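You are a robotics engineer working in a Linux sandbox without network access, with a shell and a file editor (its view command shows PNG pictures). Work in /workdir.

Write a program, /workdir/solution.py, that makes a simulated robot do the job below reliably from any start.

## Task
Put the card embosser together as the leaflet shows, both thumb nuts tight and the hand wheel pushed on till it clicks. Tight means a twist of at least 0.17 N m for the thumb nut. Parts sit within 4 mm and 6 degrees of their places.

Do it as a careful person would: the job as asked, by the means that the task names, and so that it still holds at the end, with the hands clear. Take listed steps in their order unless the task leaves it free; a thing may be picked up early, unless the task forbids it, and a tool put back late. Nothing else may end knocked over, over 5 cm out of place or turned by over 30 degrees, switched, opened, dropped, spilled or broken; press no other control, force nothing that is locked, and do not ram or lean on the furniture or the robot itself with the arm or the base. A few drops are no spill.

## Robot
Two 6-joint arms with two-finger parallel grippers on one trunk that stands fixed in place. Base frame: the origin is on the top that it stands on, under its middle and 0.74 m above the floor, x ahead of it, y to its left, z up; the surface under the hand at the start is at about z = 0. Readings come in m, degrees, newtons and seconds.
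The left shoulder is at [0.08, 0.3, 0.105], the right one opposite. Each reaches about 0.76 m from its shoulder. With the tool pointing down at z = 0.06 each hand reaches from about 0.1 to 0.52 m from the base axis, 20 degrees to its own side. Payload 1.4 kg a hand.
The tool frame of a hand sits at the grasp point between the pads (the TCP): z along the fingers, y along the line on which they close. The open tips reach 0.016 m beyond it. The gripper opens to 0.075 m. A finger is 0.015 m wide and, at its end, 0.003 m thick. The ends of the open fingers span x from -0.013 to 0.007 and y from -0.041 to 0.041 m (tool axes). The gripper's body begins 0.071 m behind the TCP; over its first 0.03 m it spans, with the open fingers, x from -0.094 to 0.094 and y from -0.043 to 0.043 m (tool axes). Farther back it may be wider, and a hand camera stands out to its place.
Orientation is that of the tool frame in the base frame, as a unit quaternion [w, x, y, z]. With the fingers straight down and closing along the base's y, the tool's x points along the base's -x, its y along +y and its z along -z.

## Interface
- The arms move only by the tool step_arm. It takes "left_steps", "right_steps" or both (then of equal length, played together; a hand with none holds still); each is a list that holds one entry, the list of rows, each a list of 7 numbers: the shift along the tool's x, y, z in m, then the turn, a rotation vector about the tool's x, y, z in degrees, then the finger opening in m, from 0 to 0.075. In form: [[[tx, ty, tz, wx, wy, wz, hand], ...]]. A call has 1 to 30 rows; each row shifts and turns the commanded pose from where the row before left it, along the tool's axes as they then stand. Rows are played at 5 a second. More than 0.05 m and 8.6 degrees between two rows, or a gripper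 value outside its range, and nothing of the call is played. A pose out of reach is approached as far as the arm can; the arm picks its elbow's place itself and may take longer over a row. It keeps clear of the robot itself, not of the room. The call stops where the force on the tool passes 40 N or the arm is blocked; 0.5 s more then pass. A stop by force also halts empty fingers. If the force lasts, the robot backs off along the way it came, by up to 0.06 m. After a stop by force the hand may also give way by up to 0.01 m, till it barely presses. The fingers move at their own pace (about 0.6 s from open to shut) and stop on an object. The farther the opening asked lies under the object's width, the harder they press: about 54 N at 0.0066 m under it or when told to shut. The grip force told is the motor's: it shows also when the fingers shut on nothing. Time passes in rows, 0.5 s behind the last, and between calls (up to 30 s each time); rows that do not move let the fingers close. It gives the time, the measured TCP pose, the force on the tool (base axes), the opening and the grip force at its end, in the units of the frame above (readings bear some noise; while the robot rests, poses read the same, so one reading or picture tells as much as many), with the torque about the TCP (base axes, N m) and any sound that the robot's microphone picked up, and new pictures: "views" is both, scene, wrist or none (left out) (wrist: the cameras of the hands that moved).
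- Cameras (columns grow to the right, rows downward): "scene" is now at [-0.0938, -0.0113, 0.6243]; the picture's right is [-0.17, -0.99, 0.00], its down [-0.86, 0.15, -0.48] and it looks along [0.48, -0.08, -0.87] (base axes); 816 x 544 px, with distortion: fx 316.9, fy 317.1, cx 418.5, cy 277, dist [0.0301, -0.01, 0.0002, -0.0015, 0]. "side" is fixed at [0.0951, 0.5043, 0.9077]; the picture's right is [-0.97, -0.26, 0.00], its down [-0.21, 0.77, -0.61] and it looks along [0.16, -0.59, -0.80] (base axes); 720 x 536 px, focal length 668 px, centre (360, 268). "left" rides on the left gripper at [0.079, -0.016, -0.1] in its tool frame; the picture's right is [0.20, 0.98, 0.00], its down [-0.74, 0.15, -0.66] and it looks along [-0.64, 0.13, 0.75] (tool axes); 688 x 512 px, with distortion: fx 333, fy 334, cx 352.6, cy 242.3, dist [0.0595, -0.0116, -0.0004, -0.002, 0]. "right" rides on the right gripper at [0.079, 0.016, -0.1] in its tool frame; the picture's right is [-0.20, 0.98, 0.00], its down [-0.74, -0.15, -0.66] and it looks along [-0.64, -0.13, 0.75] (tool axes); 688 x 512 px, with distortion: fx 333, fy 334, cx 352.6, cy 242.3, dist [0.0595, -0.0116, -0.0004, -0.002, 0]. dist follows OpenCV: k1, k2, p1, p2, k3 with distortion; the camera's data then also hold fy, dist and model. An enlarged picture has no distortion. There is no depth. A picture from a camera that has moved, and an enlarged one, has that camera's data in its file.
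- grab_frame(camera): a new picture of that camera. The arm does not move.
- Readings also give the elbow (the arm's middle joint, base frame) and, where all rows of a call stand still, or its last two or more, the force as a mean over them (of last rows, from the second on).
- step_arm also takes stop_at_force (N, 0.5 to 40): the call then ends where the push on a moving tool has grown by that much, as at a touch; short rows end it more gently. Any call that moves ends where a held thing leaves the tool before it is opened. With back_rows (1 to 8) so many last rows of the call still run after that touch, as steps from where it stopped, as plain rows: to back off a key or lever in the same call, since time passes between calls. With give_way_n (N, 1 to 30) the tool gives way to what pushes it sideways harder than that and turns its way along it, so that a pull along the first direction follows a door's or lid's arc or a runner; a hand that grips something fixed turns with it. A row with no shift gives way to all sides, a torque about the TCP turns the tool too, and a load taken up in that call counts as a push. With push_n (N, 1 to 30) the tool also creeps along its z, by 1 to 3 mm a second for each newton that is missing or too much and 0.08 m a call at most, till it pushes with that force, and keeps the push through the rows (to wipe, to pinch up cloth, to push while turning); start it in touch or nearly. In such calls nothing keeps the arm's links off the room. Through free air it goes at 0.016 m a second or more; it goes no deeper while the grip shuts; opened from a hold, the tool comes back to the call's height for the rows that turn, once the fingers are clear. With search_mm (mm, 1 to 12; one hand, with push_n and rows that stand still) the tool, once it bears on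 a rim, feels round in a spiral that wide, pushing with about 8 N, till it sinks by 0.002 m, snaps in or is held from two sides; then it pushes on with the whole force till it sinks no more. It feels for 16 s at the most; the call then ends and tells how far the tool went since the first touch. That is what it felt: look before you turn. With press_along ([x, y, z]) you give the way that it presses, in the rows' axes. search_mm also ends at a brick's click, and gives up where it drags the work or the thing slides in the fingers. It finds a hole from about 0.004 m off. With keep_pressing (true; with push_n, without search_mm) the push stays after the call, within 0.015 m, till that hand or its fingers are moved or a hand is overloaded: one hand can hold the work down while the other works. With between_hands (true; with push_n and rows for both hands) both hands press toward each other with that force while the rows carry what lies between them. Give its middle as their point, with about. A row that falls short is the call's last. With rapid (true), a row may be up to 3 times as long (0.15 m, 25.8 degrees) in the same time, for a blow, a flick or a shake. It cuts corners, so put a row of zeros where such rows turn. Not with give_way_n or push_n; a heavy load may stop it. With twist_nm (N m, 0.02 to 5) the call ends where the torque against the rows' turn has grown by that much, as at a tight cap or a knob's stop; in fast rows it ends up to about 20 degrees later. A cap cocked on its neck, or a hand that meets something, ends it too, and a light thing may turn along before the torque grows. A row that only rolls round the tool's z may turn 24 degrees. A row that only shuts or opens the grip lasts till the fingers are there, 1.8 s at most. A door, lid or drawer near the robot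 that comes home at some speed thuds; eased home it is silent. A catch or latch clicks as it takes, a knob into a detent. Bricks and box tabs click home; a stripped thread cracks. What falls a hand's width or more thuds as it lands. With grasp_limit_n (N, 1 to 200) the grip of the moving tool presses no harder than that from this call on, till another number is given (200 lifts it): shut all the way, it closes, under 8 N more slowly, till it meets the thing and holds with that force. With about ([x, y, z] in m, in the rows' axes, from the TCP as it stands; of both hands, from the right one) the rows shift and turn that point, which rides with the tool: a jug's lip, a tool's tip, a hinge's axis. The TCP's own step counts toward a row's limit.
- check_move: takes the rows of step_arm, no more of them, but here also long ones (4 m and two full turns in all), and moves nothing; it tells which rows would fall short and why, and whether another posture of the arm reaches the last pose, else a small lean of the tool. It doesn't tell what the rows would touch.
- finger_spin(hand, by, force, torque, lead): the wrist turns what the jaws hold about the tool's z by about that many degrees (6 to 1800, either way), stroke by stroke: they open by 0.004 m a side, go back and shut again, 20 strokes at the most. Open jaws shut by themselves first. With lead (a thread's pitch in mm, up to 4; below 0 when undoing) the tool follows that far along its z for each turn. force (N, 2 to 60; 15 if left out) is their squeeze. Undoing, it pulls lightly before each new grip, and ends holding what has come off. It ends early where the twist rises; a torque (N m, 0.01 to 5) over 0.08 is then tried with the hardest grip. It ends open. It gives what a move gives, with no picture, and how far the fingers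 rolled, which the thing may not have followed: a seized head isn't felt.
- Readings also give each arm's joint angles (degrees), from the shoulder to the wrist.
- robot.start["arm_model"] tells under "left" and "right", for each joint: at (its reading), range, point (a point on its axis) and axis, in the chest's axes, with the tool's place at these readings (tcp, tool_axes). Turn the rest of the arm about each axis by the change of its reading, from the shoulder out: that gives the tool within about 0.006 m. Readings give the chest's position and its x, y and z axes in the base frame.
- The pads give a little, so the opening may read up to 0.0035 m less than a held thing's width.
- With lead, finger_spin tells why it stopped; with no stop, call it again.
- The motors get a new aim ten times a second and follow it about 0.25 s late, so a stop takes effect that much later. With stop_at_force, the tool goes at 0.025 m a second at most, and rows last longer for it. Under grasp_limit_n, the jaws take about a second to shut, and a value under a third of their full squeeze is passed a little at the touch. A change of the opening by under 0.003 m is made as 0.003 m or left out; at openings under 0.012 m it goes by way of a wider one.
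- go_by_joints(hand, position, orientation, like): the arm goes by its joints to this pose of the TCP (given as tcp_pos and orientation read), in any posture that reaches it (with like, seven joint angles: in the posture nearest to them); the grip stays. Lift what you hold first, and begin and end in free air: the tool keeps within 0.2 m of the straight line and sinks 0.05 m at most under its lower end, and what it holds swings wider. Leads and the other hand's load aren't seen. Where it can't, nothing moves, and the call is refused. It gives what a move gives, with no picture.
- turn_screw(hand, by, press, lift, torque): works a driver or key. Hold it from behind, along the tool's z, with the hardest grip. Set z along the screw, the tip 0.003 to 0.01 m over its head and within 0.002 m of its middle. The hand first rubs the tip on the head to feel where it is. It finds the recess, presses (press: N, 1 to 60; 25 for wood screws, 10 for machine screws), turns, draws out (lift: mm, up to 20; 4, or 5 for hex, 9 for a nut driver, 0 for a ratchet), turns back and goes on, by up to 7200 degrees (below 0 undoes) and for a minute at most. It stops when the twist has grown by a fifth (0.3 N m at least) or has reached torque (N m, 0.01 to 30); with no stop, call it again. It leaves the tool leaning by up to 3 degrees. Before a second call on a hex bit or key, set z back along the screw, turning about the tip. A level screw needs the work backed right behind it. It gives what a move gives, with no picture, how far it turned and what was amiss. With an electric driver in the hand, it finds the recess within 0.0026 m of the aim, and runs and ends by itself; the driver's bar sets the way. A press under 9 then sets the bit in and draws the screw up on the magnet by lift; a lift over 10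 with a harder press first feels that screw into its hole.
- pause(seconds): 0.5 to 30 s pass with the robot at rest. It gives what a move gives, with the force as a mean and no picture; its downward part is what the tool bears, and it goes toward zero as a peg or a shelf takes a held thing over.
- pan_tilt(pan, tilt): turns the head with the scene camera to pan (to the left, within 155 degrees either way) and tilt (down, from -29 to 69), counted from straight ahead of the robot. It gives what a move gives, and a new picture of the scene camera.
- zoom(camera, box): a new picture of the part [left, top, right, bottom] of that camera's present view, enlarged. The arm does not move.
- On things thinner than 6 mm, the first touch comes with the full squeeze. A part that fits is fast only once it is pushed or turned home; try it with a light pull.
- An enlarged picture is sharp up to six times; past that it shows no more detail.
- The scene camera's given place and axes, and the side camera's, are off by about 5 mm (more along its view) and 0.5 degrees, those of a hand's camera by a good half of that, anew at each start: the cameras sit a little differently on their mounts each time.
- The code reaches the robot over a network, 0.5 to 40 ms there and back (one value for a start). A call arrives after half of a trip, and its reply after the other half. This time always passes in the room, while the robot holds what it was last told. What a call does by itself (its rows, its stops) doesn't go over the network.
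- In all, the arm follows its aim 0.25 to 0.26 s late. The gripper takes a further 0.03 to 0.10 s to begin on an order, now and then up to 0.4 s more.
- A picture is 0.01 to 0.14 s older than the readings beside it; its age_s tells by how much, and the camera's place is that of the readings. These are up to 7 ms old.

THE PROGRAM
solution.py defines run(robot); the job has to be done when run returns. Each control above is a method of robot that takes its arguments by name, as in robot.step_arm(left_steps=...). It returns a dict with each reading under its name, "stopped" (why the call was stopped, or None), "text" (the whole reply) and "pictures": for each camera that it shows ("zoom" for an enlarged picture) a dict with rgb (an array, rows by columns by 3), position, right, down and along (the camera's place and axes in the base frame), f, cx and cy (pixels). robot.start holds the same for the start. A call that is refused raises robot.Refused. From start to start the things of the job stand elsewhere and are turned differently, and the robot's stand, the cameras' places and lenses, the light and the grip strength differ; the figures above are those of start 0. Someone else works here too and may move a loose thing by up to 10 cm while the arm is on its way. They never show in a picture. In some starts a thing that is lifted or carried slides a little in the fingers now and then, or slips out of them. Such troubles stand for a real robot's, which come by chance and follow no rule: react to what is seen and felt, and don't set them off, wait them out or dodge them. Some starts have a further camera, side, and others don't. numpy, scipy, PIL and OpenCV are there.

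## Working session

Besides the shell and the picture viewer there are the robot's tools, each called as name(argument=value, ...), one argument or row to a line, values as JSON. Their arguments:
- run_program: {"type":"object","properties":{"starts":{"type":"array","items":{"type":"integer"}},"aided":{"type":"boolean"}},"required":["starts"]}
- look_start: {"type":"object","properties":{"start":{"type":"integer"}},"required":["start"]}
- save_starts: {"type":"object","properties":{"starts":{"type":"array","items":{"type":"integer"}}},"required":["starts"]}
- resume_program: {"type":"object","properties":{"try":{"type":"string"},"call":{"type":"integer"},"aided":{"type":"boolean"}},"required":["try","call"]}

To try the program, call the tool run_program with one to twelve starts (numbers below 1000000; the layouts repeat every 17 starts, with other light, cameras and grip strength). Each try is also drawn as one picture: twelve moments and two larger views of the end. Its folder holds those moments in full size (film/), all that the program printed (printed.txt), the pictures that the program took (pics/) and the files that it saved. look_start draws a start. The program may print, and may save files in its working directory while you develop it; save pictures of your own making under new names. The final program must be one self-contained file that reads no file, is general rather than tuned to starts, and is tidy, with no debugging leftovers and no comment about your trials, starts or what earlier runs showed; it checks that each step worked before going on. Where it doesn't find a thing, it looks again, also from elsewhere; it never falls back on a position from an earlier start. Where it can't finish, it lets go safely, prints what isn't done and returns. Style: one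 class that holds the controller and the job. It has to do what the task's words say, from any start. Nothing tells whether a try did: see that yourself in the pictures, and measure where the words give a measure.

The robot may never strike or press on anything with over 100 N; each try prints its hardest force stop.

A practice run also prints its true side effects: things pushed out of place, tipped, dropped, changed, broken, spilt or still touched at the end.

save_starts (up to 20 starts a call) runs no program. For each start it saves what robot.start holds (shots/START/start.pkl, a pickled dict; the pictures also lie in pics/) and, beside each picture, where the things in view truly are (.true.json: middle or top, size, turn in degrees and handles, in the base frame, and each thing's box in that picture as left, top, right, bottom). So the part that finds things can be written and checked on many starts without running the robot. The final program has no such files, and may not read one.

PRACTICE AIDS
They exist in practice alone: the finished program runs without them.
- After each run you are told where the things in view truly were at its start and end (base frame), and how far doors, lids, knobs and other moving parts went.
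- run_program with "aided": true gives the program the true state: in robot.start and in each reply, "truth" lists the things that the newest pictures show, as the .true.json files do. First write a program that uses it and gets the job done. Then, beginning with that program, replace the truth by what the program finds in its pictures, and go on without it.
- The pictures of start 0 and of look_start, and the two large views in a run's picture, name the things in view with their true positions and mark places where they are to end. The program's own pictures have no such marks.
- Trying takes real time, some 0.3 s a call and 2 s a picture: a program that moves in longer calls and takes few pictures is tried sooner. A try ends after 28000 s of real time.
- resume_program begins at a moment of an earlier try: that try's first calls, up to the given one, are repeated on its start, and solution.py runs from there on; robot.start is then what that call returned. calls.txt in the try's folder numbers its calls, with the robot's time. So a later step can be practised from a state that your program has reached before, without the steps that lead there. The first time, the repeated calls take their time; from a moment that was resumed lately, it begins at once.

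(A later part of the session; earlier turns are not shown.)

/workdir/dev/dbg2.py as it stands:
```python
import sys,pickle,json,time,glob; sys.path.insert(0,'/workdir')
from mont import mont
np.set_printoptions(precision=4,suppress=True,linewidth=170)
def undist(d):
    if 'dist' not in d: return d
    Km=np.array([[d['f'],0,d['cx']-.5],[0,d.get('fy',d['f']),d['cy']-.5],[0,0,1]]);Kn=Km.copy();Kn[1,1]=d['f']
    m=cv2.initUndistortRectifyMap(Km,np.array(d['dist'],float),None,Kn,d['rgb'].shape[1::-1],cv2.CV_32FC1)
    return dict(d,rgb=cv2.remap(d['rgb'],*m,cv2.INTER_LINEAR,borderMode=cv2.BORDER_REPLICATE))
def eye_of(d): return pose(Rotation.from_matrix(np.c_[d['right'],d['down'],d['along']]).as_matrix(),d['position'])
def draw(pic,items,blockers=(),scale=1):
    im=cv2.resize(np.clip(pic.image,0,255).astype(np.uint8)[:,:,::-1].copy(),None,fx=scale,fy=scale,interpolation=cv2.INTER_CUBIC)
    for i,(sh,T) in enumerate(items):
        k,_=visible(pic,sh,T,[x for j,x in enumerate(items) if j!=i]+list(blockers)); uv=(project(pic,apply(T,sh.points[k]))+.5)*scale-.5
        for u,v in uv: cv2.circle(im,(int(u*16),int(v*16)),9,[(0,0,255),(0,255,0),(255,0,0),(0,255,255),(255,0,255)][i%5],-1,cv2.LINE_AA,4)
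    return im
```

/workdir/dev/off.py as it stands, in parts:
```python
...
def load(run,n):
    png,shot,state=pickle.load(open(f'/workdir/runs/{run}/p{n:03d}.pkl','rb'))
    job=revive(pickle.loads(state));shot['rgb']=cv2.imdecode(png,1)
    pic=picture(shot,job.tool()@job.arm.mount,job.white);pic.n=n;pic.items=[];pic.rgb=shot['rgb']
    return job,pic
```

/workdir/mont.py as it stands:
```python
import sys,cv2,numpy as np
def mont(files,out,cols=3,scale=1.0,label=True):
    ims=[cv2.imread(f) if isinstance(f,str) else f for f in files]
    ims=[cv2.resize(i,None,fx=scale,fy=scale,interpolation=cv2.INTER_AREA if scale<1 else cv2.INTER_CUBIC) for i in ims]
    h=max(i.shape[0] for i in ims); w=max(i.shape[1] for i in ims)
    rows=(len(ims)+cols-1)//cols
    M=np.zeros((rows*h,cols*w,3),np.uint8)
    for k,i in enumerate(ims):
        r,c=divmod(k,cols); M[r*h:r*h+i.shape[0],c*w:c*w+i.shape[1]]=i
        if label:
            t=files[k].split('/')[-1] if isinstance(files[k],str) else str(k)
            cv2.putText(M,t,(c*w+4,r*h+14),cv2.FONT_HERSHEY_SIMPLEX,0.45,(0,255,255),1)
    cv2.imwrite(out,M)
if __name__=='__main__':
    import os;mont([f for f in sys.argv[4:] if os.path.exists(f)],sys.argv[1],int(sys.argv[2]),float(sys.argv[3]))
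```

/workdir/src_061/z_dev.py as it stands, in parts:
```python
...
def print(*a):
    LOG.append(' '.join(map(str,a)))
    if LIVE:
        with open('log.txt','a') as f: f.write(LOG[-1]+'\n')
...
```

run_program(
  starts=[191,192,193,194,195,196,197,198,199,200,201,202],
)

```text
start 191: the program ran to its end; ended at 1937 s after 685 calls; force stops 0; side effects: none; picture: runs/061_start191/film.png
truly, at the start (base frame, m): rubber roller middle [0.392, -0.296, 0.022], turned -168.0 degrees; fluted roller middle [0.455, -0.293, 0.022], turned -168.0 degrees; bearing block middle [0.273, -0.339, 0.016], turned -78.0 degrees; pressure block middle [0.227, -0.348, 0.015], turned -78.0 degrees; bearing block middle [0.282, -0.383, 0.016], turned -78.0 degrees; pressure block middle [0.236, -0.392, 0.015], turned -78.0 degrees; bridge plate middle [0.319, -0.276, 0.018], turned -78.0 degrees; feed table middle [0.224, -0.265, 0.03], turned -78.0 degrees; thumb nut middle [0.293, -0.427, 0.013], turned -78.0 degrees; thumb nut middle [0.244, -0.438, 0.013], turned -78.0 degrees; hand wheel middle [0.345, -0.401, 0.032], turned 12.0 degrees; parts board middle [0.344, -0.311, 0.007], turned -78.0 degrees; tie ribbon middle [0.364, 0.105, 0.001]; leaflet middle [0.634, -0.27, 0.133], turned -90.0 degrees; leaflet middle [0.634, 0.16, 0.133], turned -90.0 degrees; leaflet middle [0.634, 0.59, 0.133], turned -90.0 degrees
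truly, at the end (base frame, m): rubber roller middle [0.38, -0.056, 0.046], turned 0.0 degrees; fluted roller middle [0.38, -0.064, 0.078], turned -180.0 degrees; bearing block middle [0.38, -0.005, 0.062], turned -90.0 degrees; pressure block middle [0.38, -0.005, 0.093], turned -89.0 degrees; bearing block middle [0.38, -0.125, 0.062], turned -90.0 degrees; pressure block middle [0.38, -0.125, 0.093], turned -90.0 degrees; bridge plate middle [0.38, -0.065, 0.106], turned -90.0 degrees; feed table middle [0.327, -0.065, 0.038], turned -90.0 degrees; thumb nut middle [0.363, -0.125, 0.117], turned 12.0 degrees; thumb nut middle [0.397, -0.005, 0.117], turned -80.0 degrees; hand wheel middle [0.38, 0.016, 0.046], turned 180.0 degrees; tie ribbon middle [0.364, 0.105, 0.001]; parts board middle [0.345, -0.311, 0.007], turned -78.0 degrees; leaflet middle [0.634, 0.59, 0.133], turned -90.0 degrees; leaflet middle [0.634, 0.16, 0.133], turned -90.0 degrees; leaflet middle [0.634, -0.27, 0.133], turned -90.0 degrees
The embosser is together.

start 192: the program ran to its end; ended at 2070 s after 768 calls; force stops 0; side effects: none; picture: runs/061_start192/film.png
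truly, at the start (base frame, m): rubber roller middle [0.361, -0.277, 0.022], turned 178.0 degrees; fluted roller middle [0.424, -0.288, 0.022], turned 178.0 degrees; bearing block middle [0.236, -0.29, 0.016], turned -92.0 degrees; pressure block middle [0.189, -0.288, 0.015], turned -92.0 degrees; bearing block middle [0.234, -0.335, 0.016], turned -92.0 degrees; pressure block middle [0.188, -0.333, 0.015], turned -92.0 degrees; bridge plate middle [0.295, -0.24, 0.018], turned -92.0 degrees; feed table middle [0.206, -0.207, 0.03], turned -92.0 degrees; thumb nut middle [0.235, -0.381, 0.013], turned -92.0 degrees; thumb nut middle [0.185, -0.379, 0.013], turned -92.0 degrees; hand wheel middle [0.292, -0.368, 0.032], turned -2.0 degrees; parts board middle [0.312, -0.28, 0.007], turned -92.0 degrees; leaflet middle [0.584, -0.22, 0.133], turned -90.0 degrees; tie ribbon middle [0.314, 0.155, 0.001]; leaflet middle [0.584, 0.21, 0.133], turned -90.0 degrees; leaflet middle [0.584, 0.64, 0.133], turned -90.0 degrees
truly, at the end (base frame, m): rubber roller middle [0.33, -0.006, 0.046], turned 0.0 degrees; fluted roller middle [0.33, -0.017, 0.078], turned -180.0 degrees; bearing block middle [0.33, 0.045, 0.062], turned -90.0 degrees; pressure block middle [0.33, 0.045, 0.093], turned 90.0 degrees; bearing block middle [0.33, -0.075, 0.062], turned -90.0 degrees; pressure block middle [0.33, -0.075, 0.093], turned -90.0 degrees; bridge plate middle [0.33, -0.015, 0.106], turned -90.0 degrees; feed table middle [0.276, -0.015, 0.038], turned -90.0 degrees; thumb nut middle [0.313, -0.075, 0.117], turned 148.0 degrees; thumb nut middle [0.347, 0.045, 0.117], turned 104.0 degrees; hand wheel middle [0.33, 0.067, 0.046], turned -180.0 degrees; tie ribbon middle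 [0.314, 0.155, 0.001]; leaflet middle [0.584, 0.21, 0.133], turned -90.0 degrees; leaflet middle [0.584, 0.64, 0.133], turned -90.0 degrees; parts board middle [0.312, -0.28, 0.007], turned -92.0 degrees; leaflet middle [0.584, -0.22, 0.133], turned -90.0 degrees
Trouble: the thumb nut has left the fingers.
The embosser is together.

start 193: the program ran to its end; ended at 1721 s after 624 calls; force stops 0; side effects: none; picture: runs/061_start193/film.png
truly, at the start (base frame, m): rubber roller middle [0.409, -0.317, 0.022], turned 175.0 degrees; fluted roller middle [0.471, -0.332, 0.022], turned 175.0 degrees; bearing block middle [0.283, -0.322, 0.016], turned -95.0 degrees; pressure block middle [0.236, -0.318, 0.015], turned -95.0 degrees; bearing block middle [0.279, -0.367, 0.016], turned -95.0 degrees; pressure block middle [0.232, -0.363, 0.015], turned -95.0 degrees; bridge plate middle [0.346, -0.276, 0.018], turned -95.0 degrees; feed table middle [0.259, -0.237, 0.03], turned -95.0 degrees; thumb nut middle [0.277, -0.413, 0.013], turned -95.0 degrees; thumb nut middle [0.227, -0.408, 0.013], turned -95.0 degrees; hand wheel middle [0.334, -0.403, 0.032], turned -5.0 degrees; parts board middle [0.36, -0.317, 0.007], turned -95.0 degrees; tie ribbon middle [0.364, 0.105, 0.001]; leaflet middle [0.634, -0.27, 0.133], turned -90.0 degrees; leaflet middle [0.634, 0.16, 0.133], turned -90.0 degrees; leaflet middle [0.634, 0.59, 0.133], turned -90.0 degrees
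truly, at the end (base frame, m): rubber roller middle [0.38, -0.056, 0.046], turned 0.0 degrees; fluted roller middle [0.38, -0.064, 0.078], turned -180.0 degrees; bearing block middle [0.38, -0.125, 0.062], turned -90.0 degrees; pressure block middle [0.38, -0.005, 0.093], turned -90.0 degrees; bearing block middle [0.38, -0.005, 0.062], turned -90.0 degrees; pressure block middle [0.38, -0.125, 0.093], turned -90.0 degrees; bridge plate middle [0.38, -0.064, 0.106], turned -90.0 degrees; feed table middle [0.326, -0.065, 0.038], turned -90.0 degrees; thumb nut middle [0.363, -0.125, 0.117], turned -141.0 degrees; thumb nut middle [0.397, -0.005, 0.117], turned -36.0 degrees; hand wheel middle [0.38, 0.016, 0.046], turned -180.0 degrees; tie ribbon middle [0.364, 0.105, 0.001]; parts board middle [0.359, -0.317, 0.007], turned -95.0 degrees; leaflet middle [0.634, 0.59, 0.133], turned -90.0 degrees; leaflet middle [0.634, 0.16, 0.133], turned -90.0 degrees; leaflet middle [0.634, -0.27, 0.133], turned -90.0 degrees
Trouble: the pressure block lies otherwise than it seemed.
The embosser is together.

start 194: the program ran to its end; ended at 1801 s after 665 calls; force stops 0; side effects: none; picture: runs/061_start194/film.png
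truly, at the start (base frame, m): rubber roller middle [0.406, -0.272, 0.022], turned -170.0 degrees; fluted roller middle [0.469, -0.271, 0.022], turned -170.0 degrees; bearing block middle [0.285, -0.31, 0.016], turned -80.0 degrees; pressure block middle [0.239, -0.318, 0.015], turned -80.0 degrees; bearing block middle [0.293, -0.355, 0.016], turned -80.0 degrees; pressure block middle [0.247, -0.363, 0.015], turned -80.0 degrees; bridge plate middle [0.333, -0.249, 0.018], turned -80.0 degrees; feed table middle [0.24, -0.235, 0.03], turned -80.0 degrees; thumb nut middle [0.303, -0.4, 0.013], turned -80.0 degrees; thumb nut middle [0.253, -0.408, 0.013], turned -80.0 degrees; hand wheel middle [0.355, -0.375, 0.032], turned 10.0 degrees; parts board middle [0.358, -0.285, 0.007], turned -80.0 degrees; tie ribbon middle [0.364, 0.105, 0.001]; leaflet middle [0.634, -0.27, 0.133], turned -90.0 degrees; leaflet middle [0.634, 0.16, 0.133], turned -90.0 degrees; leaflet middle [0.634, 0.59, 0.133], turned -90.0 degrees
truly, at the end (base frame, m): rubber roller middle [0.38, -0.056, 0.046], turned 0.0 degrees; fluted roller middle [0.38, -0.063, 0.078], turned 180.0 degrees; bearing block middle [0.38, -0.125, 0.062], turned -90.0 degrees; pressure block middle [0.38, -0.005, 0.093], turned -90.0 degrees; bearing block middle [0.38, -0.005, 0.062], turned -90.0 degrees; pressure block middle [0.38, -0.125, 0.093], turned -90.0 degrees; bridge plate middle [0.38, -0.064, 0.106], turned -90.0 degrees; feed table middle [0.326, -0.065, 0.038], turned -90.0 degrees; thumb nut middle [0.363, -0.125, 0.117], turned -127.0 degrees; thumb nut middle [0.397, -0.005, 0.117], turned -82.0 degrees; hand wheel middle [0.38, 0.016, 0.046], turned -180.0 degrees; tie ribbon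 middle [0.364, 0.105, 0.001]; parts board middle [0.358, -0.286, 0.007], turned -80.0 degrees; leaflet middle [0.634, 0.59, 0.133], turned -90.0 degrees; leaflet middle [0.634, 0.16, 0.133], turned -90.0 degrees; leaflet middle [0.634, -0.27, 0.133], turned -90.0 degrees
Trouble: the bearing block has left the fingers.
The embosser is together.

start 195: the program ran to its end; ended at 1720 s after 620 calls; force stops 0; side effects: none; picture: runs/061_start195/film.png
truly, at the start (base frame, m): rubber roller middle [0.391, -0.275, 0.022], turned -171.0 degrees; fluted roller middle [0.455, -0.275, 0.022], turned -171.0 degrees; bearing block middle [0.27, -0.311, 0.016], turned -81.0 degrees; pressure block middle [0.223, -0.318, 0.015], turned -81.0 degrees; bearing block middle [0.277, -0.356, 0.016], turned -81.0 degrees; pressure block middle [0.23, -0.363, 0.015], turned -81.0 degrees; bridge plate middle [0.319, -0.251, 0.018], turned -81.0 degrees; feed table middle [0.226, -0.235, 0.03], turned -81.0 degrees; thumb nut middle [0.286, -0.401, 0.013], turned -81.0 degrees; thumb nut middle [0.236, -0.409, 0.013], turned -81.0 degrees; hand wheel middle [0.339, -0.377, 0.032], turned 9.0 degrees; parts board middle [0.343, -0.288, 0.007], turned -81.0 degrees; tie ribbon middle [0.364, 0.105, 0.001]; leaflet middle [0.634, -0.27, 0.133], turned -90.0 degrees; leaflet middle [0.634, 0.16, 0.133], turned -90.0 degrees; leaflet middle [0.634, 0.59, 0.133], turned -90.0 degrees
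truly, at the end (base frame, m): rubber roller middle [0.38, -0.056, 0.046], turned 0.0 degrees; fluted roller middle [0.38, -0.063, 0.078], turned 180.0 degrees; bearing block middle [0.38, -0.125, 0.062], turned -89.0 degrees; pressure block middle [0.38, -0.005, 0.093], turned -90.0 degrees; bearing block middle [0.38, -0.005, 0.062], turned -90.0 degrees; pressure block middle [0.38, -0.125, 0.093], turned -90.0 degrees; bridge plate middle [0.381, -0.065, 0.106], turned -90.0 degrees; feed table middle [0.326, -0.065, 0.038], turned -90.0 degrees; thumb nut middle [0.363, -0.125, 0.117], turned -111.0 degrees; thumb nut middle [0.397, -0.005, 0.117], turned -32.0 degrees; hand wheel middle [0.38, 0.016, 0.046], turned -180.0 degrees; tie ribbon middle [0.364, 0.105, 0.001]; parts board middle [0.343, -0.288, 0.007], turned -81.0 degrees; leaflet middle [0.634, 0.59, 0.133], turned -90.0 degrees; leaflet middle [0.634, -0.27, 0.133], turned -90.0 degrees; leaflet middle [0.634, 0.16, 0.133], turned -90.0 degrees
The embosser is together.

start 196: the program ran to its end; ended at 1791 s after 651 calls; force stops 0; side effects: none; picture: runs/061_start196/film.png
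truly, at the start (base frame, m): rubber roller middle [0.404, -0.273, 0.022], turned -180.0 degrees; fluted roller middle [0.467, -0.283, 0.022], turned -180.0 degrees; bearing block middle [0.279, -0.291, 0.016], turned -90.0 degrees; pressure block middle [0.232, -0.291, 0.015], turned -90.0 degrees; bearing block middle [0.279, -0.336, 0.016], turned -90.0 degrees; pressure block middle [0.232, -0.336, 0.015], turned -90.0 degrees; bridge plate middle [0.337, -0.239, 0.018], turned -90.0 degrees; feed table middle [0.246, -0.209, 0.03], turned -90.0 degrees; thumb nut middle [0.282, -0.382, 0.013], turned -90.0 degrees; thumb nut middle [0.232, -0.382, 0.013], turned -90.0 degrees; hand wheel middle [0.338, -0.367, 0.032], turned 0.0 degrees; parts board middle [0.355, -0.279, 0.007], turned -90.0 degrees; tie ribbon middle [0.364, 0.105, 0.001]; leaflet middle [0.634, -0.27, 0.133], turned -90.0 degrees; leaflet middle [0.634, 0.16, 0.133], turned -90.0 degrees; leaflet middle [0.634, 0.59, 0.133], turned -90.0 degrees
truly, at the end (base frame, m): rubber roller middle [0.38, -0.056, 0.046], turned 0.0 degrees; fluted roller middle [0.38, -0.064, 0.078], turned 180.0 degrees; bearing block middle [0.38, -0.125, 0.062], turned -90.0 degrees; pressure block middle [0.38, -0.005, 0.093], turned -90.0 degrees; bearing block middle [0.38, -0.005, 0.062], turned -90.0 degrees; pressure block middle [0.38, -0.125, 0.093], turned -90.0 degrees; bridge plate middle [0.38, -0.064, 0.106], turned -91.0 degrees; feed table middle [0.326, -0.065, 0.038], turned -90.0 degrees; thumb nut middle [0.363, -0.125, 0.117], turned -119.0 degrees; thumb nut middle [0.397, -0.005, 0.117], turned -136.0 degrees; hand wheel middle [0.38, 0.016, 0.046], turned -180.0 degrees; tie ribbon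 middle [0.364, 0.105, 0.001]; parts board middle [0.355, -0.279, 0.007], turned -90.0 degrees; leaflet middle [0.634, 0.59, 0.133], turned -90.0 degrees; leaflet middle [0.634, 0.16, 0.133], turned -90.0 degrees; leaflet middle [0.634, -0.27, 0.133], turned -90.0 degrees
The embosser is together.

start 197: the program ran to its end; ended at 1806 s after 659 calls; force stops 0; side effects: none; picture: runs/061_start197/film.png
truly, at the start (base frame, m): rubber roller middle [0.399, -0.281, 0.022], turned -167.0 degrees; fluted roller middle [0.462, -0.277, 0.022], turned -167.0 degrees; pressure block middle [0.235, -0.338, 0.015], turned -77.0 degrees; bearing block middle [0.291, -0.371, 0.016], turned -77.0 degrees; pressure block middle [0.245, -0.382, 0.015], turned -77.0 degrees; bridge plate middle [0.325, -0.263, 0.018], turned -77.0 degrees; feed table middle [0.231, -0.255, 0.03], turned -77.0 degrees; thumb nut middle [0.304, -0.415, 0.013], turned -77.0 degrees; thumb nut middle [0.255, -0.427, 0.013], turned -77.0 degrees; hand wheel middle [0.355, -0.387, 0.032], turned 13.0 degrees; parts board middle [0.352, -0.298, 0.007], turned -77.0 degrees; tie ribbon middle [0.364, 0.105, 0.001]; leaflet middle [0.634, -0.27, 0.133], turned -90.0 degrees; leaflet middle [0.634, 0.16, 0.133], turned -90.0 degrees; leaflet middle [0.634, 0.59, 0.133], turned -90.0 degrees
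truly, at the end (base frame, m): rubber roller middle [0.38, -0.056, 0.046], turned 180.0 degrees; fluted roller middle [0.38, -0.064, 0.078], turned 180.0 degrees; bearing block middle [0.38, -0.125, 0.062], turned -90.0 degrees; pressure block middle [0.38, -0.005, 0.093], turned -90.0 degrees; bearing block middle [0.38, -0.005, 0.062], turned -90.0 degrees; bridge plate middle [0.38, -0.064, 0.106], turned -90.0 degrees; feed table middle [0.326, -0.066, 0.038], turned -90.0 degrees; thumb nut middle [0.363, -0.125, 0.117], turned -139.0 degrees; thumb nut middle [0.397, -0.005, 0.117], turned -57.0 degrees; hand wheel middle [0.38, 0.016, 0.046], turned 180.0 degrees; tie ribbon middle [0.364, 0.105, 0.001]; parts board middle [0.352, -0.298, 0.007], turned -77.0 degrees; leaflet middle [0.634, 0.59, 0.133], turned -90.0 degrees; leaflet middle [0.634, 0.16, 0.133], turned -90.0 degrees; leaflet middle [0.634, -0.27, 0.133], turned -90.0 degrees
Trouble: the pressure block has left the fingers.
The embosser is together.

start 198: the program ran to its end; ended at 1833 s after 680 calls; force stops 0; side effects: none; picture: runs/061_start198/film.png
truly, at the start (base frame, m): rubber roller middle [0.383, -0.305, 0.022], turned 171.0 degrees; fluted roller middle [0.443, -0.325, 0.022], turned 171.0 degrees; bearing block middle [0.257, -0.301, 0.016], turned -99.0 degrees; pressure block middle [0.21, -0.294, 0.015], turned -99.0 degrees; bearing block middle [0.249, -0.346, 0.016], turned -99.0 degrees; pressure block middle [0.203, -0.338, 0.015], turned -99.0 degrees; bridge plate middle [0.322, -0.26, 0.018], turned -99.0 degrees; feed table middle [0.238, -0.215, 0.03], turned -99.0 degrees; thumb nut middle [0.244, -0.391, 0.013], turned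 -99.0 degrees; thumb nut middle [0.194, -0.383, 0.013], turned -99.0 degrees; hand wheel middle [0.301, -0.386, 0.032], turned -9.0 degrees; parts board middle [0.333, -0.302, 0.007], turned -99.0 degrees; tie ribbon middle [0.364, 0.105, 0.001]; leaflet middle [0.634, -0.27, 0.133], turned -90.0 degrees; leaflet middle [0.634, 0.16, 0.133], turned -90.0 degrees; leaflet middle [0.634, 0.59, 0.133], turned -90.0 degrees
truly, at the end (base frame, m): rubber roller middle [0.38, -0.056, 0.046], turned 0.0 degrees; fluted roller middle [0.38, -0.066, 0.078], turned -180.0 degrees; bearing block middle [0.38, -0.005, 0.062], turned -90.0 degrees; pressure block middle [0.38, -0.125, 0.093], turned -90.0 degrees; bearing block middle [0.38, -0.125, 0.062], turned -90.0 degrees; pressure block middle [0.38, -0.005, 0.093], turned -90.0 degrees; bridge plate middle [0.38, -0.065, 0.106], turned -90.0 degrees; feed table middle [0.326, -0.065, 0.038], turned -90.0 degrees; thumb nut middle [0.363, -0.125, 0.117], turned -132.0 degrees; thumb nut middle [0.397, -0.005, 0.117], turned -145.0 degrees; hand wheel middle [0.38, 0.016, 0.046], turned -180.0 degrees; tie ribbon middle [0.364, 0.105, 0.001]; parts board middle [0.334, -0.301, 0.007], turned -100.0 degrees; leaflet middle [0.634, 0.59, 0.133], turned -90.0 degrees; leaflet middle [0.634, 0.16, 0.133], turned -90.0 degrees; leaflet middle [0.634, -0.27, 0.133], turned -90.0 degrees
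Trouble: the bearing block lies otherwise than it seemed.
The embosser is together.

start 199: the program ran to its end; ended at 1816 s after 650 calls; force stops 0; side effects: none; picture: runs/061_start199/film.png
truly, at the start (base frame, m): rubber roller middle [0.412, -0.283, 0.022], turned 178.0 degrees; fluted roller middle [0.475, -0.295, 0.022], turned 178.0 degrees; bearing block middle [0.287, -0.295, 0.016], turned -92.0 degrees; pressure block middle [0.24, -0.293, 0.015], turned -92.0 degrees; bearing block middle [0.285, -0.339, 0.016], turned -92.0 degrees; pressure block middle [0.238, -0.338, 0.015], turned -92.0 degrees; bridge plate middle [0.347, -0.245, 0.018], turned -92.0 degrees; feed table middle [0.258, -0.211, 0.03], turned -92.0 degrees; thumb nut middle [0.285, -0.386, 0.013], turned -92.0 degrees; thumb nut middle [0.235, -0.383, 0.013], turned -92.0 degrees; hand wheel middle [0.341, -0.373, 0.032], turned -2.0 degrees; parts board middle [0.363, -0.286, 0.007], turned -92.0 degrees; tie ribbon middle [0.364, 0.105, 0.001]; leaflet middle [0.634, -0.27, 0.133], turned -90.0 degrees; leaflet middle [0.634, 0.16, 0.133], turned -90.0 degrees; leaflet middle [0.634, 0.59, 0.133], turned -90.0 degrees
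truly, at the end (base frame, m): rubber roller middle [0.38, -0.056, 0.046], turned 0.0 degrees; fluted roller middle [0.38, -0.066, 0.078], turned -180.0 degrees; bearing block middle [0.38, -0.125, 0.062], turned -90.0 degrees; pressure block middle [0.38, -0.125, 0.093], turned -90.0 degrees; bearing block middle [0.38, -0.005, 0.062], turned -90.0 degrees; pressure block middle [0.38, -0.005, 0.093], turned -90.0 degrees; bridge plate middle [0.38, -0.065, 0.106], turned -91.0 degrees; feed table middle [0.326, -0.065, 0.038], turned 90.0 degrees; thumb nut middle [0.397, -0.005, 0.117], turned -125.0 degrees; thumb nut middle [0.363, -0.125, 0.117], turned -122.0 degrees; hand wheel middle [0.38, 0.016, 0.046], turned -180.0 degrees; tie ribbon middle [0.364, 0.105, 0.001]; parts board middle [0.362, -0.286, 0.007], turned -92.0 degrees; leaflet middle [0.634, 0.59, 0.133], turned -90.0 degrees; leaflet middle [0.634, 0.16, 0.133], turned -90.0 degrees; leaflet middle [0.634, -0.27, 0.133], turned -90.0 degrees
The embosser is together.

start 200: the program ran to its end; ended at 1741 s after 631 calls; force stops 0; side effects: none; picture: runs/061_start200/film.png
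truly, at the start (base frame, m): rubber roller middle [0.371, -0.221, 0.022], turned -179.0 degrees; fluted roller middle [0.434, -0.23, 0.022], turned -179.0 degrees; bearing block middle [0.246, -0.239, 0.016], turned -89.0 degrees; pressure block middle [0.199, -0.24, 0.015], turned -89.0 degrees; bearing block middle [0.247, -0.284, 0.016], turned -89.0 degrees; pressure block middle [0.2, -0.285, 0.015], turned -89.0 degrees; bridge plate middle [0.304, -0.187, 0.018], turned -89.0 degrees; feed table middle [0.213, -0.158, 0.03], turned -89.0 degrees; thumb nut middle [0.249, -0.33, 0.013], turned -89.0 degrees; thumb nut middle [0.199, -0.331, 0.013], turned -89.0 degrees; hand wheel middle [0.305, -0.315, 0.032], turned 1.0 degrees; parts board middle [0.322, -0.226, 0.007], turned -89.0 degrees; leaflet middle [0.584, -0.22, 0.133], turned -90.0 degrees; tie ribbon middle [0.314, 0.155, 0.001]; leaflet middle [0.584, 0.21, 0.133], turned -90.0 degrees; leaflet middle [0.584, 0.64, 0.133], turned -90.0 degrees
truly, at the end (base frame, m): rubber roller middle [0.33, -0.006, 0.046], turned 0.0 degrees; fluted roller middle [0.33, -0.017, 0.078], turned -180.0 degrees; bearing block middle [0.33, -0.075, 0.062], turned -90.0 degrees; pressure block middle [0.33, -0.075, 0.093], turned -90.0 degrees; bearing block middle [0.33, 0.045, 0.062], turned -90.0 degrees; pressure block middle [0.33, 0.045, 0.093], turned -90.0 degrees; bridge plate middle [0.331, -0.015, 0.106], turned -90.0 degrees; feed table middle [0.276, -0.015, 0.038], turned -90.0 degrees; thumb nut middle [0.347, 0.045, 0.117], turned -134.0 degrees; thumb nut middle [0.313, -0.075, 0.117], turned -74.0 degrees; hand wheel middle [0.33, 0.066, 0.046], turned 180.0 degrees; tie ribbon middle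 [0.314, 0.155, 0.001]; leaflet middle [0.584, 0.21, 0.133], turned -90.0 degrees; parts board middle [0.322, -0.226, 0.007], turned -89.0 degrees; leaflet middle [0.584, 0.64, 0.133], turned -90.0 degrees; leaflet middle [0.584, -0.22, 0.133], turned -90.0 degrees
The embosser is together.

start 201: the program ran to its end; ended at 1978 s after 745 calls; force stops 0; side effects: none; picture: runs/061_start201/film.png
truly, at the start (base frame, m): rubber roller middle [0.37, -0.283, 0.022], turned -179.0 degrees; fluted roller middle [0.433, -0.291, 0.022], turned -179.0 degrees; bearing block middle [0.245, -0.303, 0.016], turned -89.0 degrees; pressure block middle [0.198, -0.304, 0.015], turned -89.0 degrees; bearing block middle [0.246, -0.348, 0.016], turned -89.0 degrees; pressure block middle [0.199, -0.349, 0.015], turned -89.0 degrees; bridge plate middle [0.302, -0.249, 0.018], turned -89.0 degrees; feed table middle [0.211, -0.222, 0.03], turned -89.0 degrees; thumb nut middle [0.249, -0.394, 0.013], turned -89.0 degrees; thumb nut middle [0.199, -0.395, 0.013], turned -89.0 degrees; hand wheel middle [0.305, -0.377, 0.032], turned 1.0 degrees; parts board middle [0.321, -0.289, 0.007], turned -89.0 degrees; leaflet middle [0.584, -0.22, 0.133], turned -90.0 degrees; tie ribbon middle [0.314, 0.155, 0.001]; leaflet middle [0.584, 0.21, 0.133], turned -90.0 degrees; leaflet middle [0.584, 0.64, 0.133], turned -90.0 degrees
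truly, at the end (base frame, m): rubber roller middle [0.33, -0.006, 0.046], turned 0.0 degrees; fluted roller middle [0.33, -0.017, 0.078], turned -180.0 degrees; bearing block middle [0.33, 0.045, 0.062], turned -90.0 degrees; pressure block middle [0.33, 0.045, 0.093], turned 90.0 degrees; bearing block middle [0.33, -0.075, 0.062], turned -90.0 degrees; pressure block middle [0.33, -0.075, 0.093], turned 90.0 degrees; bridge plate middle [0.33, -0.015, 0.106], turned -90.0 degrees; feed table middle [0.276, -0.015, 0.038], turned -90.0 degrees; thumb nut middle [0.313, -0.075, 0.117], turned 163.0 degrees; thumb nut middle [0.347, 0.045, 0.117], turned 16.0 degrees; hand wheel middle [0.33, 0.066, 0.046], turned -180.0 degrees; tie ribbon middle [0.314, 0.155, 0.001]; leaflet middle [0.584, 0.21, 0.133], turned -90.0 degrees; leaflet middle [0.584, 0.64, 0.133], turned -90.0 degrees; parts board middle [0.321, -0.289, 0.007], turned -89.0 degrees; leaflet middle [0.584, -0.22, 0.133], turned -90.0 degrees
Trouble: the pressure block has left the fingers.
Trouble: the pressure block has left the fingers.
The embosser is together.

start 202: the program ran to its end; ended at 1778 s after 633 calls; force stops 0; side effects: none; picture: runs/061_start202/film.png
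truly, at the start (base frame, m): rubber roller middle [0.406, -0.321, 0.022], turned 179.0 degrees; fluted roller middle [0.468, -0.331, 0.022], turned 179.0 degrees; bearing block middle [0.28, -0.336, 0.016], turned -91.0 degrees; pressure block middle [0.233, -0.335, 0.015], turned -91.0 degrees; bearing block middle [0.28, -0.381, 0.016], turned -91.0 degrees; pressure block middle [0.233, -0.38, 0.015], turned -91.0 degrees; bridge plate middle [0.339, -0.285, 0.018], turned -91.0 degrees; feed table middle [0.249, -0.254, 0.03], turned -91.0 degrees; thumb nut middle [0.281, -0.427, 0.013], turned -91.0 degrees; thumb nut middle [0.231, -0.426, 0.013], turned -91.0 degrees; hand wheel middle [0.337, -0.413, 0.032], turned -1.0 degrees; parts board middle [0.356, -0.325, 0.007], turned -91.0 degrees; tie ribbon middle [0.364, 0.105, 0.001]; leaflet middle [0.634, -0.27, 0.133], turned -90.0 degrees; leaflet middle [0.634, 0.16, 0.133], turned -90.0 degrees; leaflet middle [0.634, 0.59, 0.133], turned -90.0 degrees
truly, at the end (base frame, m): rubber roller middle [0.38, -0.056, 0.046], turned 0.0 degrees; fluted roller middle [0.38, -0.067, 0.078], turned -180.0 degrees; bearing block middle [0.38, -0.125, 0.062], turned -90.0 degrees; pressure block middle [0.38, -0.005, 0.093], turned -90.0 degrees; bearing block middle [0.38, -0.005, 0.062], turned -89.0 degrees; pressure block middle [0.38, -0.125, 0.093], turned -90.0 degrees; bridge plate middle [0.381, -0.065, 0.106], turned -90.0 degrees; feed table middle [0.326, -0.064, 0.038], turned -90.0 degrees; thumb nut middle [0.397, -0.005, 0.117], turned 127.0 degrees; thumb nut middle [0.363, -0.125, 0.117], turned 120.0 degrees; hand wheel middle [0.38, 0.016, 0.046], turned 180.0 degrees; tie ribbon middle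 [0.364, 0.105, 0.001]; parts board middle [0.356, -0.325, 0.007], turned -91.0 degrees; leaflet middle [0.634, 0.59, 0.133], turned -90.0 degrees; leaflet middle [0.634, 0.16, 0.133], turned -90.0 degrees; leaflet middle [0.634, -0.27, 0.133], turned -90.0 degrees
The embosser is together.
```

```bash
cd /workdir && ls runs/061_start197/pics | grep -c png; ls runs/061_start197/pics | grep png | sed -n '95,135p' | tr '\n' ' '; grep -n "left the tool\|thud" runs/061_start197/calls.txt | cut -c1-200; head -5 runs/061_start197/calls.txt | cut -c1-200; ls runs/061_start199/pics | grep png | head -30 | tr '\n' ' '
```

```text
175
292_zoom.png 295_zoom.png 297_zoom.png 299_zoom.png 304_zoom.png 306_zoom.png 309_zoom.png 311_zoom.png 313_zoom.png 319_zoom.png 322_zoom.png 324_zoom.png 326_zoom.png 328_zoom.png 330_zoom.png 334_zoom.png 337_zoom.png 339_zoom.png 341_zoom.png 344_zoom.png 346_zoom.png 352_zoom.png 353_zoom.png 354_zoom.png 360_zoom.png 361_zoom.png 365_zoom.png 366_zoom.png 368_zoom.png 369_zoom.png 371_zoom.png 372_zoom.png 374_zoom.png 379_zoom.png 381_zoom.png 384_zoom.png 407_zoom.png 429_zoom.png 452_zoom.png 474_zoom.png 499_zoom.png 1 1.7 s step_arm
2 2.4 s go_by_joints
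3 6.8 s step_arm
4 6.8 s zoom
5 11.0 s step_arm
000_left.png 000_right.png 000_scene.png 000_side.png 005_zoom.png 007_zoom.png 010_zoom.png 012_zoom.png 015_zoom.png 017_zoom.png 021_zoom.png 024_zoom.png 027_zoom.png 031_zoom.png 032_zoom.png 035_zoom.png 036_zoom.png 039_zoom.png 040_zoom.png 044_zoom.png 045_zoom.png 049_zoom.png 053_zoom.png 054_zoom.png 058_zoom.png 061_zoom.png 062_zoom.png 064_zoom.png 067_zoom.png 068_zoom.png 
```

View /workdir/runs/061_start199/film.png

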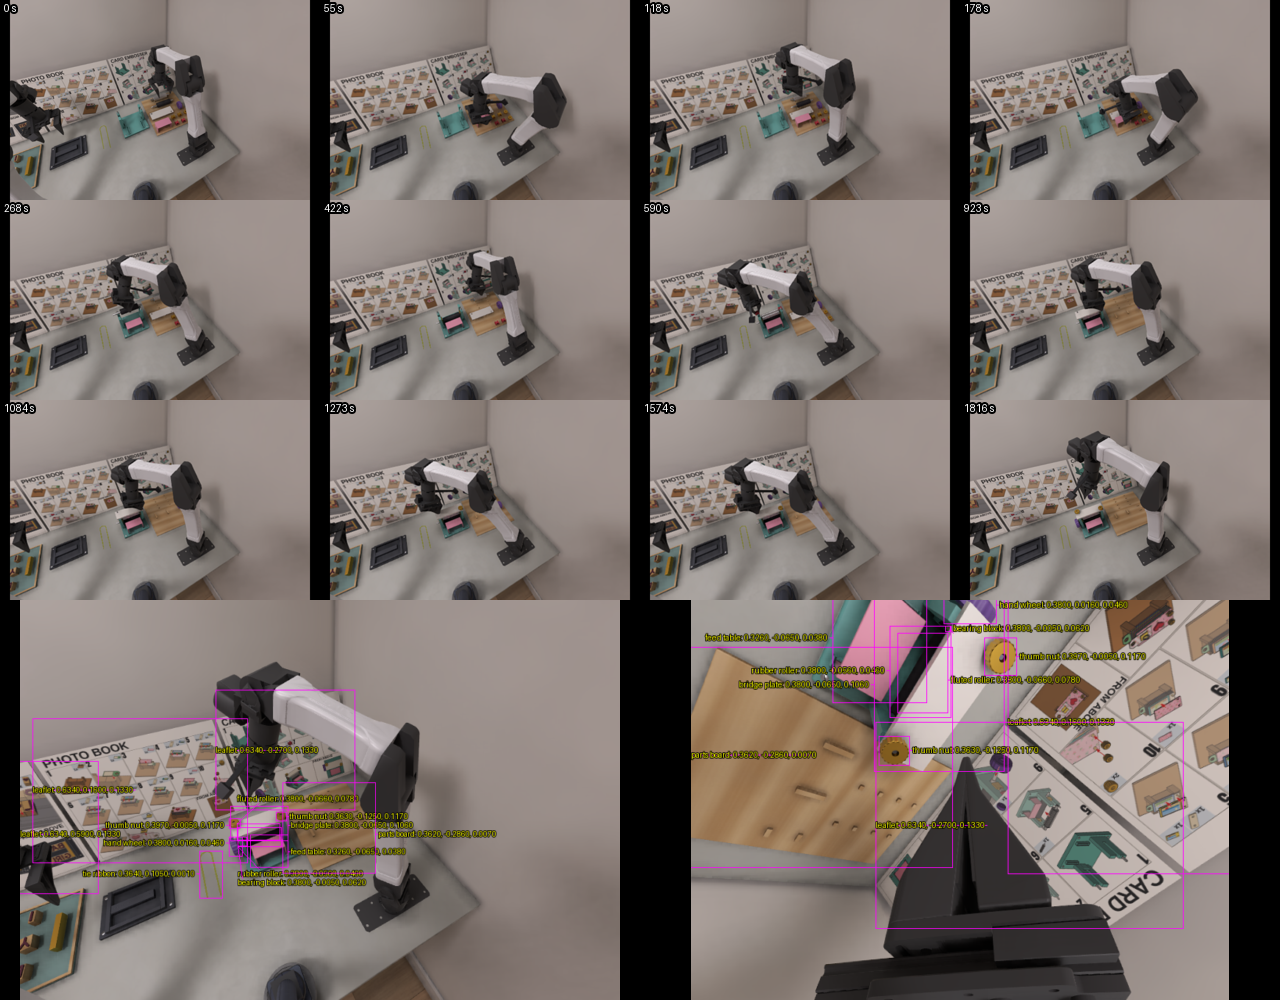

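```bash
cd /workdir && P=runs/061_start199/pics; Q=runs/061_start197/pics; python3 mont.py v/a.png 4 0.48 $P/021_zoom.png $P/024_zoom.png $P/027_zoom.png $P/031_zoom.png $P/032_zoom.png $P/036_zoom.png $P/040_zoom.png $P/044_zoom.png $P/049_zoom.png $P/053_zoom.png $P/058_zoom.png $P/061_zoom.png $P/064_zoom.png $P/068_zoom.png $Q/304_zoom.png $Q/319_zoom.png; sed -n '18,70p' runs/061_start199/calls.txt | awk '{printf "%s:%s ",$1,substr($4,1,4)}'
```

```text
18:step 19:zoom 20:step 21:zoom 22:step 23:step 24:zoom 25:zoom 26:step 27:zoom 28:zoom 29:step 30:zoom 31:zoom 32:step 33:zoom 34:zoom 35:step 36:zoom 37:step 38:step 39:zoom 40:zoom 41:step 42:zoom 43:step 44:zoom 45:zoom 46:step 47:zoom 48:step 49:zoom 50:zoom 51:step 52:zoom 53:step 54:step 55:zoom 56:step 57:zoom 58:step 59:step 60:step 61:step 62:step 63:zoom 64:step 65:step 66:zoom 67:step 68:zoom 69:step 70:zoom 
```

View /workdir/v/a.png

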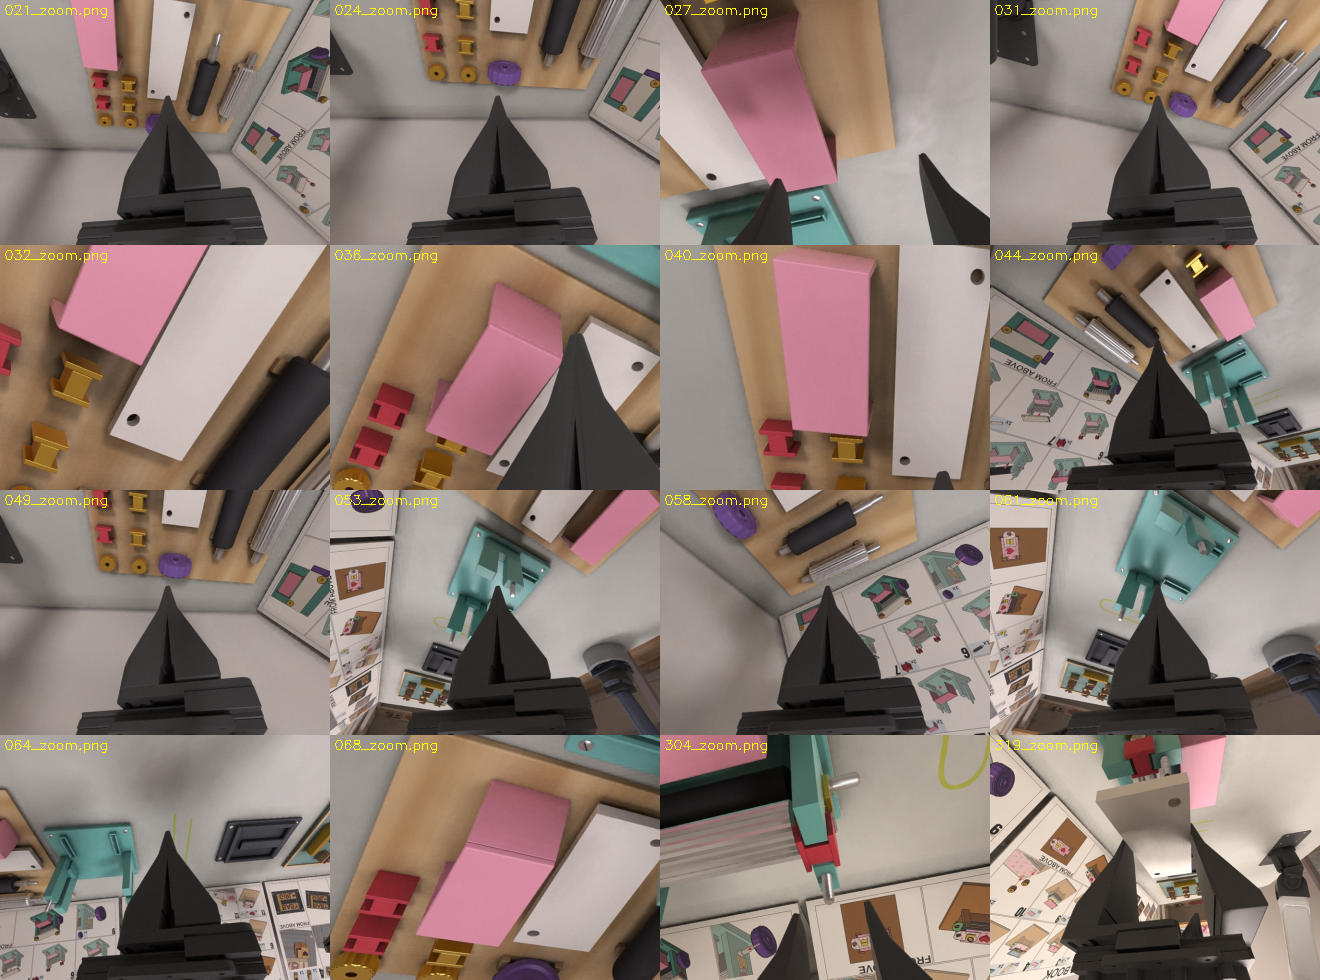

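```bash
cd /workdir && for r in 055_start184 055_start189 060_start190; do echo $r; grep "  plan\|  stage" runs/$r/log.txt | grep -A1 "plan [bp].* block" | grep -v "^--\|nut\|roller\|plate" | cut -c1-230; done; cat dev/t22.py; python3 - <<'E'
import pickle,numpy as np
s=pickle.load(open('shots/1/start.pkl','rb'));print(s['arm_model']['right']['range'])
E
```

```text
055_start184
  plan bearing block ease 3.9 [-1.   0.  26.7] [ 0. -5.  0.] [ 250.1 -352.1    6. ] [-0.   0.   0.4]
  plan bearing block ease -0.2 [ 4.7  0.  25.7] [ 0. 25.  0.] [ 249.  -309.1    3.1] [0.  0.  0.4]
  stage 1.5 ('[ 248.  -309.1   29.8] [ 0.  -5.   0.4]', '[192.1 -54.5   0. ] [ 0.   0.  -0.5]', '[191.1 -54.5  26.7] [-0.  -5.  -0.5]')
  plan bearing block ease 1.5 [-2.9  0.  26.3] [  0. -15.   0.] [190.  -58.4  -1. ] [ 0.1  0.7 -0.3]
  plan pressure block ease -5.7 [ 1.   0.  25.7] [0. 5. 0.] [ 202.6 -354.8    3.6] [-0.   0.  -0.3]
  stage 2.6 ('[ 202.6 -351.1   26.4] [-11.8 -11.8 -89.7]', '[192.1 -54.5   0. ] [ 0.   0.  -0.5]', '[192.1 -58.2  22.8] [ 11.7 -11.8  89. ]')
  plan pressure block ease 2.6 [-2.   0.  25.5] [  0. -10.   0.] [191.2 -56.8  -1.2] [-0.2 -0.1 -0.1]
  plan pressure block ease -0.0 [ 4.9  0.  24.6] [ 0. 25.  0.] [ 202.  -309.6    3.2] [-0.   0.   0.7]
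  stage 2.0 ('[ 206.  -309.6   28.2] [-0.1 20.   0.7]', '[192.1 -54.5   0. ] [  0.    0.  -60.5]', '[194.1 -58.   25. ] [ 10.5  18.1 -59.8]')
  plan pressure block ease 2.0 [-3.   0.  25.3] [  0. -15.   0.] [187.8 -55.   -1.6] [  0.1   0.4 -60. ]
055_start189
  plan bearing block ease 0.6 [-1.   0.  26.7] [ 0. -5.  0.] [ 239.2 -353.6    3.7] [-0.   0.   4.8]
  stage 3.6 ('[ 239.2 -353.6   30.4] [-0.   0.   4.8]', '[193.9 -53.2  -0.1] [ 0.   0.  -0.1]', '[193.9 -53.2  26.6] [-0.  -0.  -0.1]')
  plan bearing block ease 3.6 [-1.9  0.  26.5] [  0. -10.   0.] [191.  -56.7  -1.9] [-0.1  0.9  0.2]
  plan bearing block ease -2.7 [ 4.7  0.  25.7] [ 0. 25.  0.] [ 233.7 -309.     2.9] [-0.   0.   5.2]
  stage 2.5 ('[ 234.6 -308.9   29.5] [-0.2  5.   5.2]', '[193.9 -53.2  -0.1] [  0.    0.  -60.1]', '[194.4 -54.   26.6] [  2.6   4.5 -60. ]')
  plan bearing block ease 2.5 [-3.8  0.  26. ] [  0. -20.   0.] [191.1 -56.1  -1.7] [  0.3   0.7 -59.7]
  plan pressure block ease -6.6 [ 1.   0.  25.7] [0. 5. 0.] [ 192.3 -359.7    3.4] [-0.   0.   4.9]
  stage 2.6 ('[ 191.9 -354.8   25.7] [-14.8 -16.2 -84.2]', '[193.9 -53.2  -0.1] [ 0.   0.  -0.1]', '[193.9 -58.   22.3] [ 15.7 -15.7  88.9]')
  plan pressure block ease 2.6 [-2.   0.  25.5] [  0. -10.   0.] [193.1 -56.7  -1.9] [-0.1  0.  -0.6]
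  plan pressure block ease -2.5 [ 4.9  0.  24.6] [ 0. 25.  0.] [ 187.3 -314.2    3.2] [-0.  -0.   5.5]
  stage 1.2 ('[ 192.2 -313.7   27.8] [-1.2 25.   5.4]', '[193.9 -53.2  -0.1] [  0.    0.  -60.1]', '[196.4 -57.5  24.5] [ 13.1  22.7 -59.1]')
  plan pressure block ease 1.2 [-3.   0.  25.3] [  0. -15.   0.] [189.4 -52.8  -1.7] [  0.    0.3 -59.7]
060_start190
  plan bearing block ease 3.6 [-1.9  0.  26.5] [  0. -10.   0.] [ 264.3 -314.     2.3] [-0.   0.   7.1]
  plan bearing block ease 3.1 [-2.9  0.  26.3] [  0. -15.   0.] [ 270.1 -359.6    1.9] [-0.   0.   5.9]
  plan pressure block ease 2.2 [-1.   0.  25.7] [ 0. -5.  0.] [ 223.2 -365.9    2.3] [-0.   0.   6.9]
  plan pressure block ease -8.0 [-1.   0.  25.7] [ 0. -5.  0.] [ 217.  -320.8    1.9] [-0.   0.   7.4]
  stage 2.2 ('[ 219.  -320.5   27.5] [-0.6 10.   7.4]', '[ 230.4 -106.2   -0. ] [  0.    0.  -61.3]', '[ 231.3 -108.    25.5] [  5.3   9.  -61.1]')
  plan pressure block ease 2.2 [-3.   0.  25.3] [  0. -15.   0.] [ 226.4 -109.4   -2.1] [ -0.5  -0.  -61.1]
exec(open('../solution.py').read());exec(open('dbg2.py').read());from builtins import print
NAMES={'rubber roller':(0,-10,0),'fluted roller':(0,0,0),'bearing block':(0,0,-10.5),'pressure block':(0,0,-9),'bridge plate':(0,0,-4),'feed table':(0,0,-24),'thumb nut':(0,0,-7),'hand wheel':(0,0,0)}
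def layout(n):
    tr={}
    for f in glob.glob(f'../shots/{n}/pics/*.true.json'):
        T=json.load(open(f));T=T if isinstance(T,list) else T.get('things',T)
        for t in T:
            L=tr.setdefault(t['name'],[])
            if all(norm(np.array(t['centre'])-u['centre'])>.005 for u in L): L.append(t)
    S=pickle.load(open(f'../shots/{n}/start.pkl','rb'));j=Dev(Record(start=S,n=0))
    j.frame.pose=shift(378,-63,0) if tr['leaflet'][0]['centre'][0]>0.6 else shift(328,-13,0)
    j.site=j.frame.pose;R=turn(Z,tr['parts board'][0]['yaw']+90)
    for p in j.parts:
        if tr.get(p.kind): t=tr[p.kind].pop();p.pose=pose(place=t['centre'])@R@shift(NAMES[p.kind])
    return j
if __name__=='__main__':
  for n in map(int,sys.argv[1:]):
    j=layout(n);out=[];t=time.time()
    for p in j.parts:
        if p.pose is None: out.append(p.kind[:4]+' ?');p.fitted=p.seat;p.lay=shift(900,0,0);continue
        pl=j.plan_for(p);e='%.1f'%pl.ease
        if pl.ease<1: e+='>%.1f'%j.staging_for(p).ease
        p.twin=pl.there
        g=pl.tool;yaw=np.degrees(np.arctan2(-g[0,1],g[1,1]));tilt=np.degrees(np.arcsin(g[2,0]))
        out.append('%s %s'%(p.kind[:3],e)+(' (%.0f,%.0f)'%(yaw,-tilt) if p.kind[0] in 'th' else ''))
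        p.lay=p.pose;p.pose=j.seated(p);p.fitted=p.seat
    print(n,'S' if j.site[0,3]<.35 else 'U',' '.join(out),'%.0fs'%(time.time()-t),flush=True)
[[-148.0, 173.0], [-88.0, 118.0], [0.0, 0.0], [2.0, 175.0], [-88.0, 88.0], [2.0, 178.0], [-118.0, 118.0]]
```

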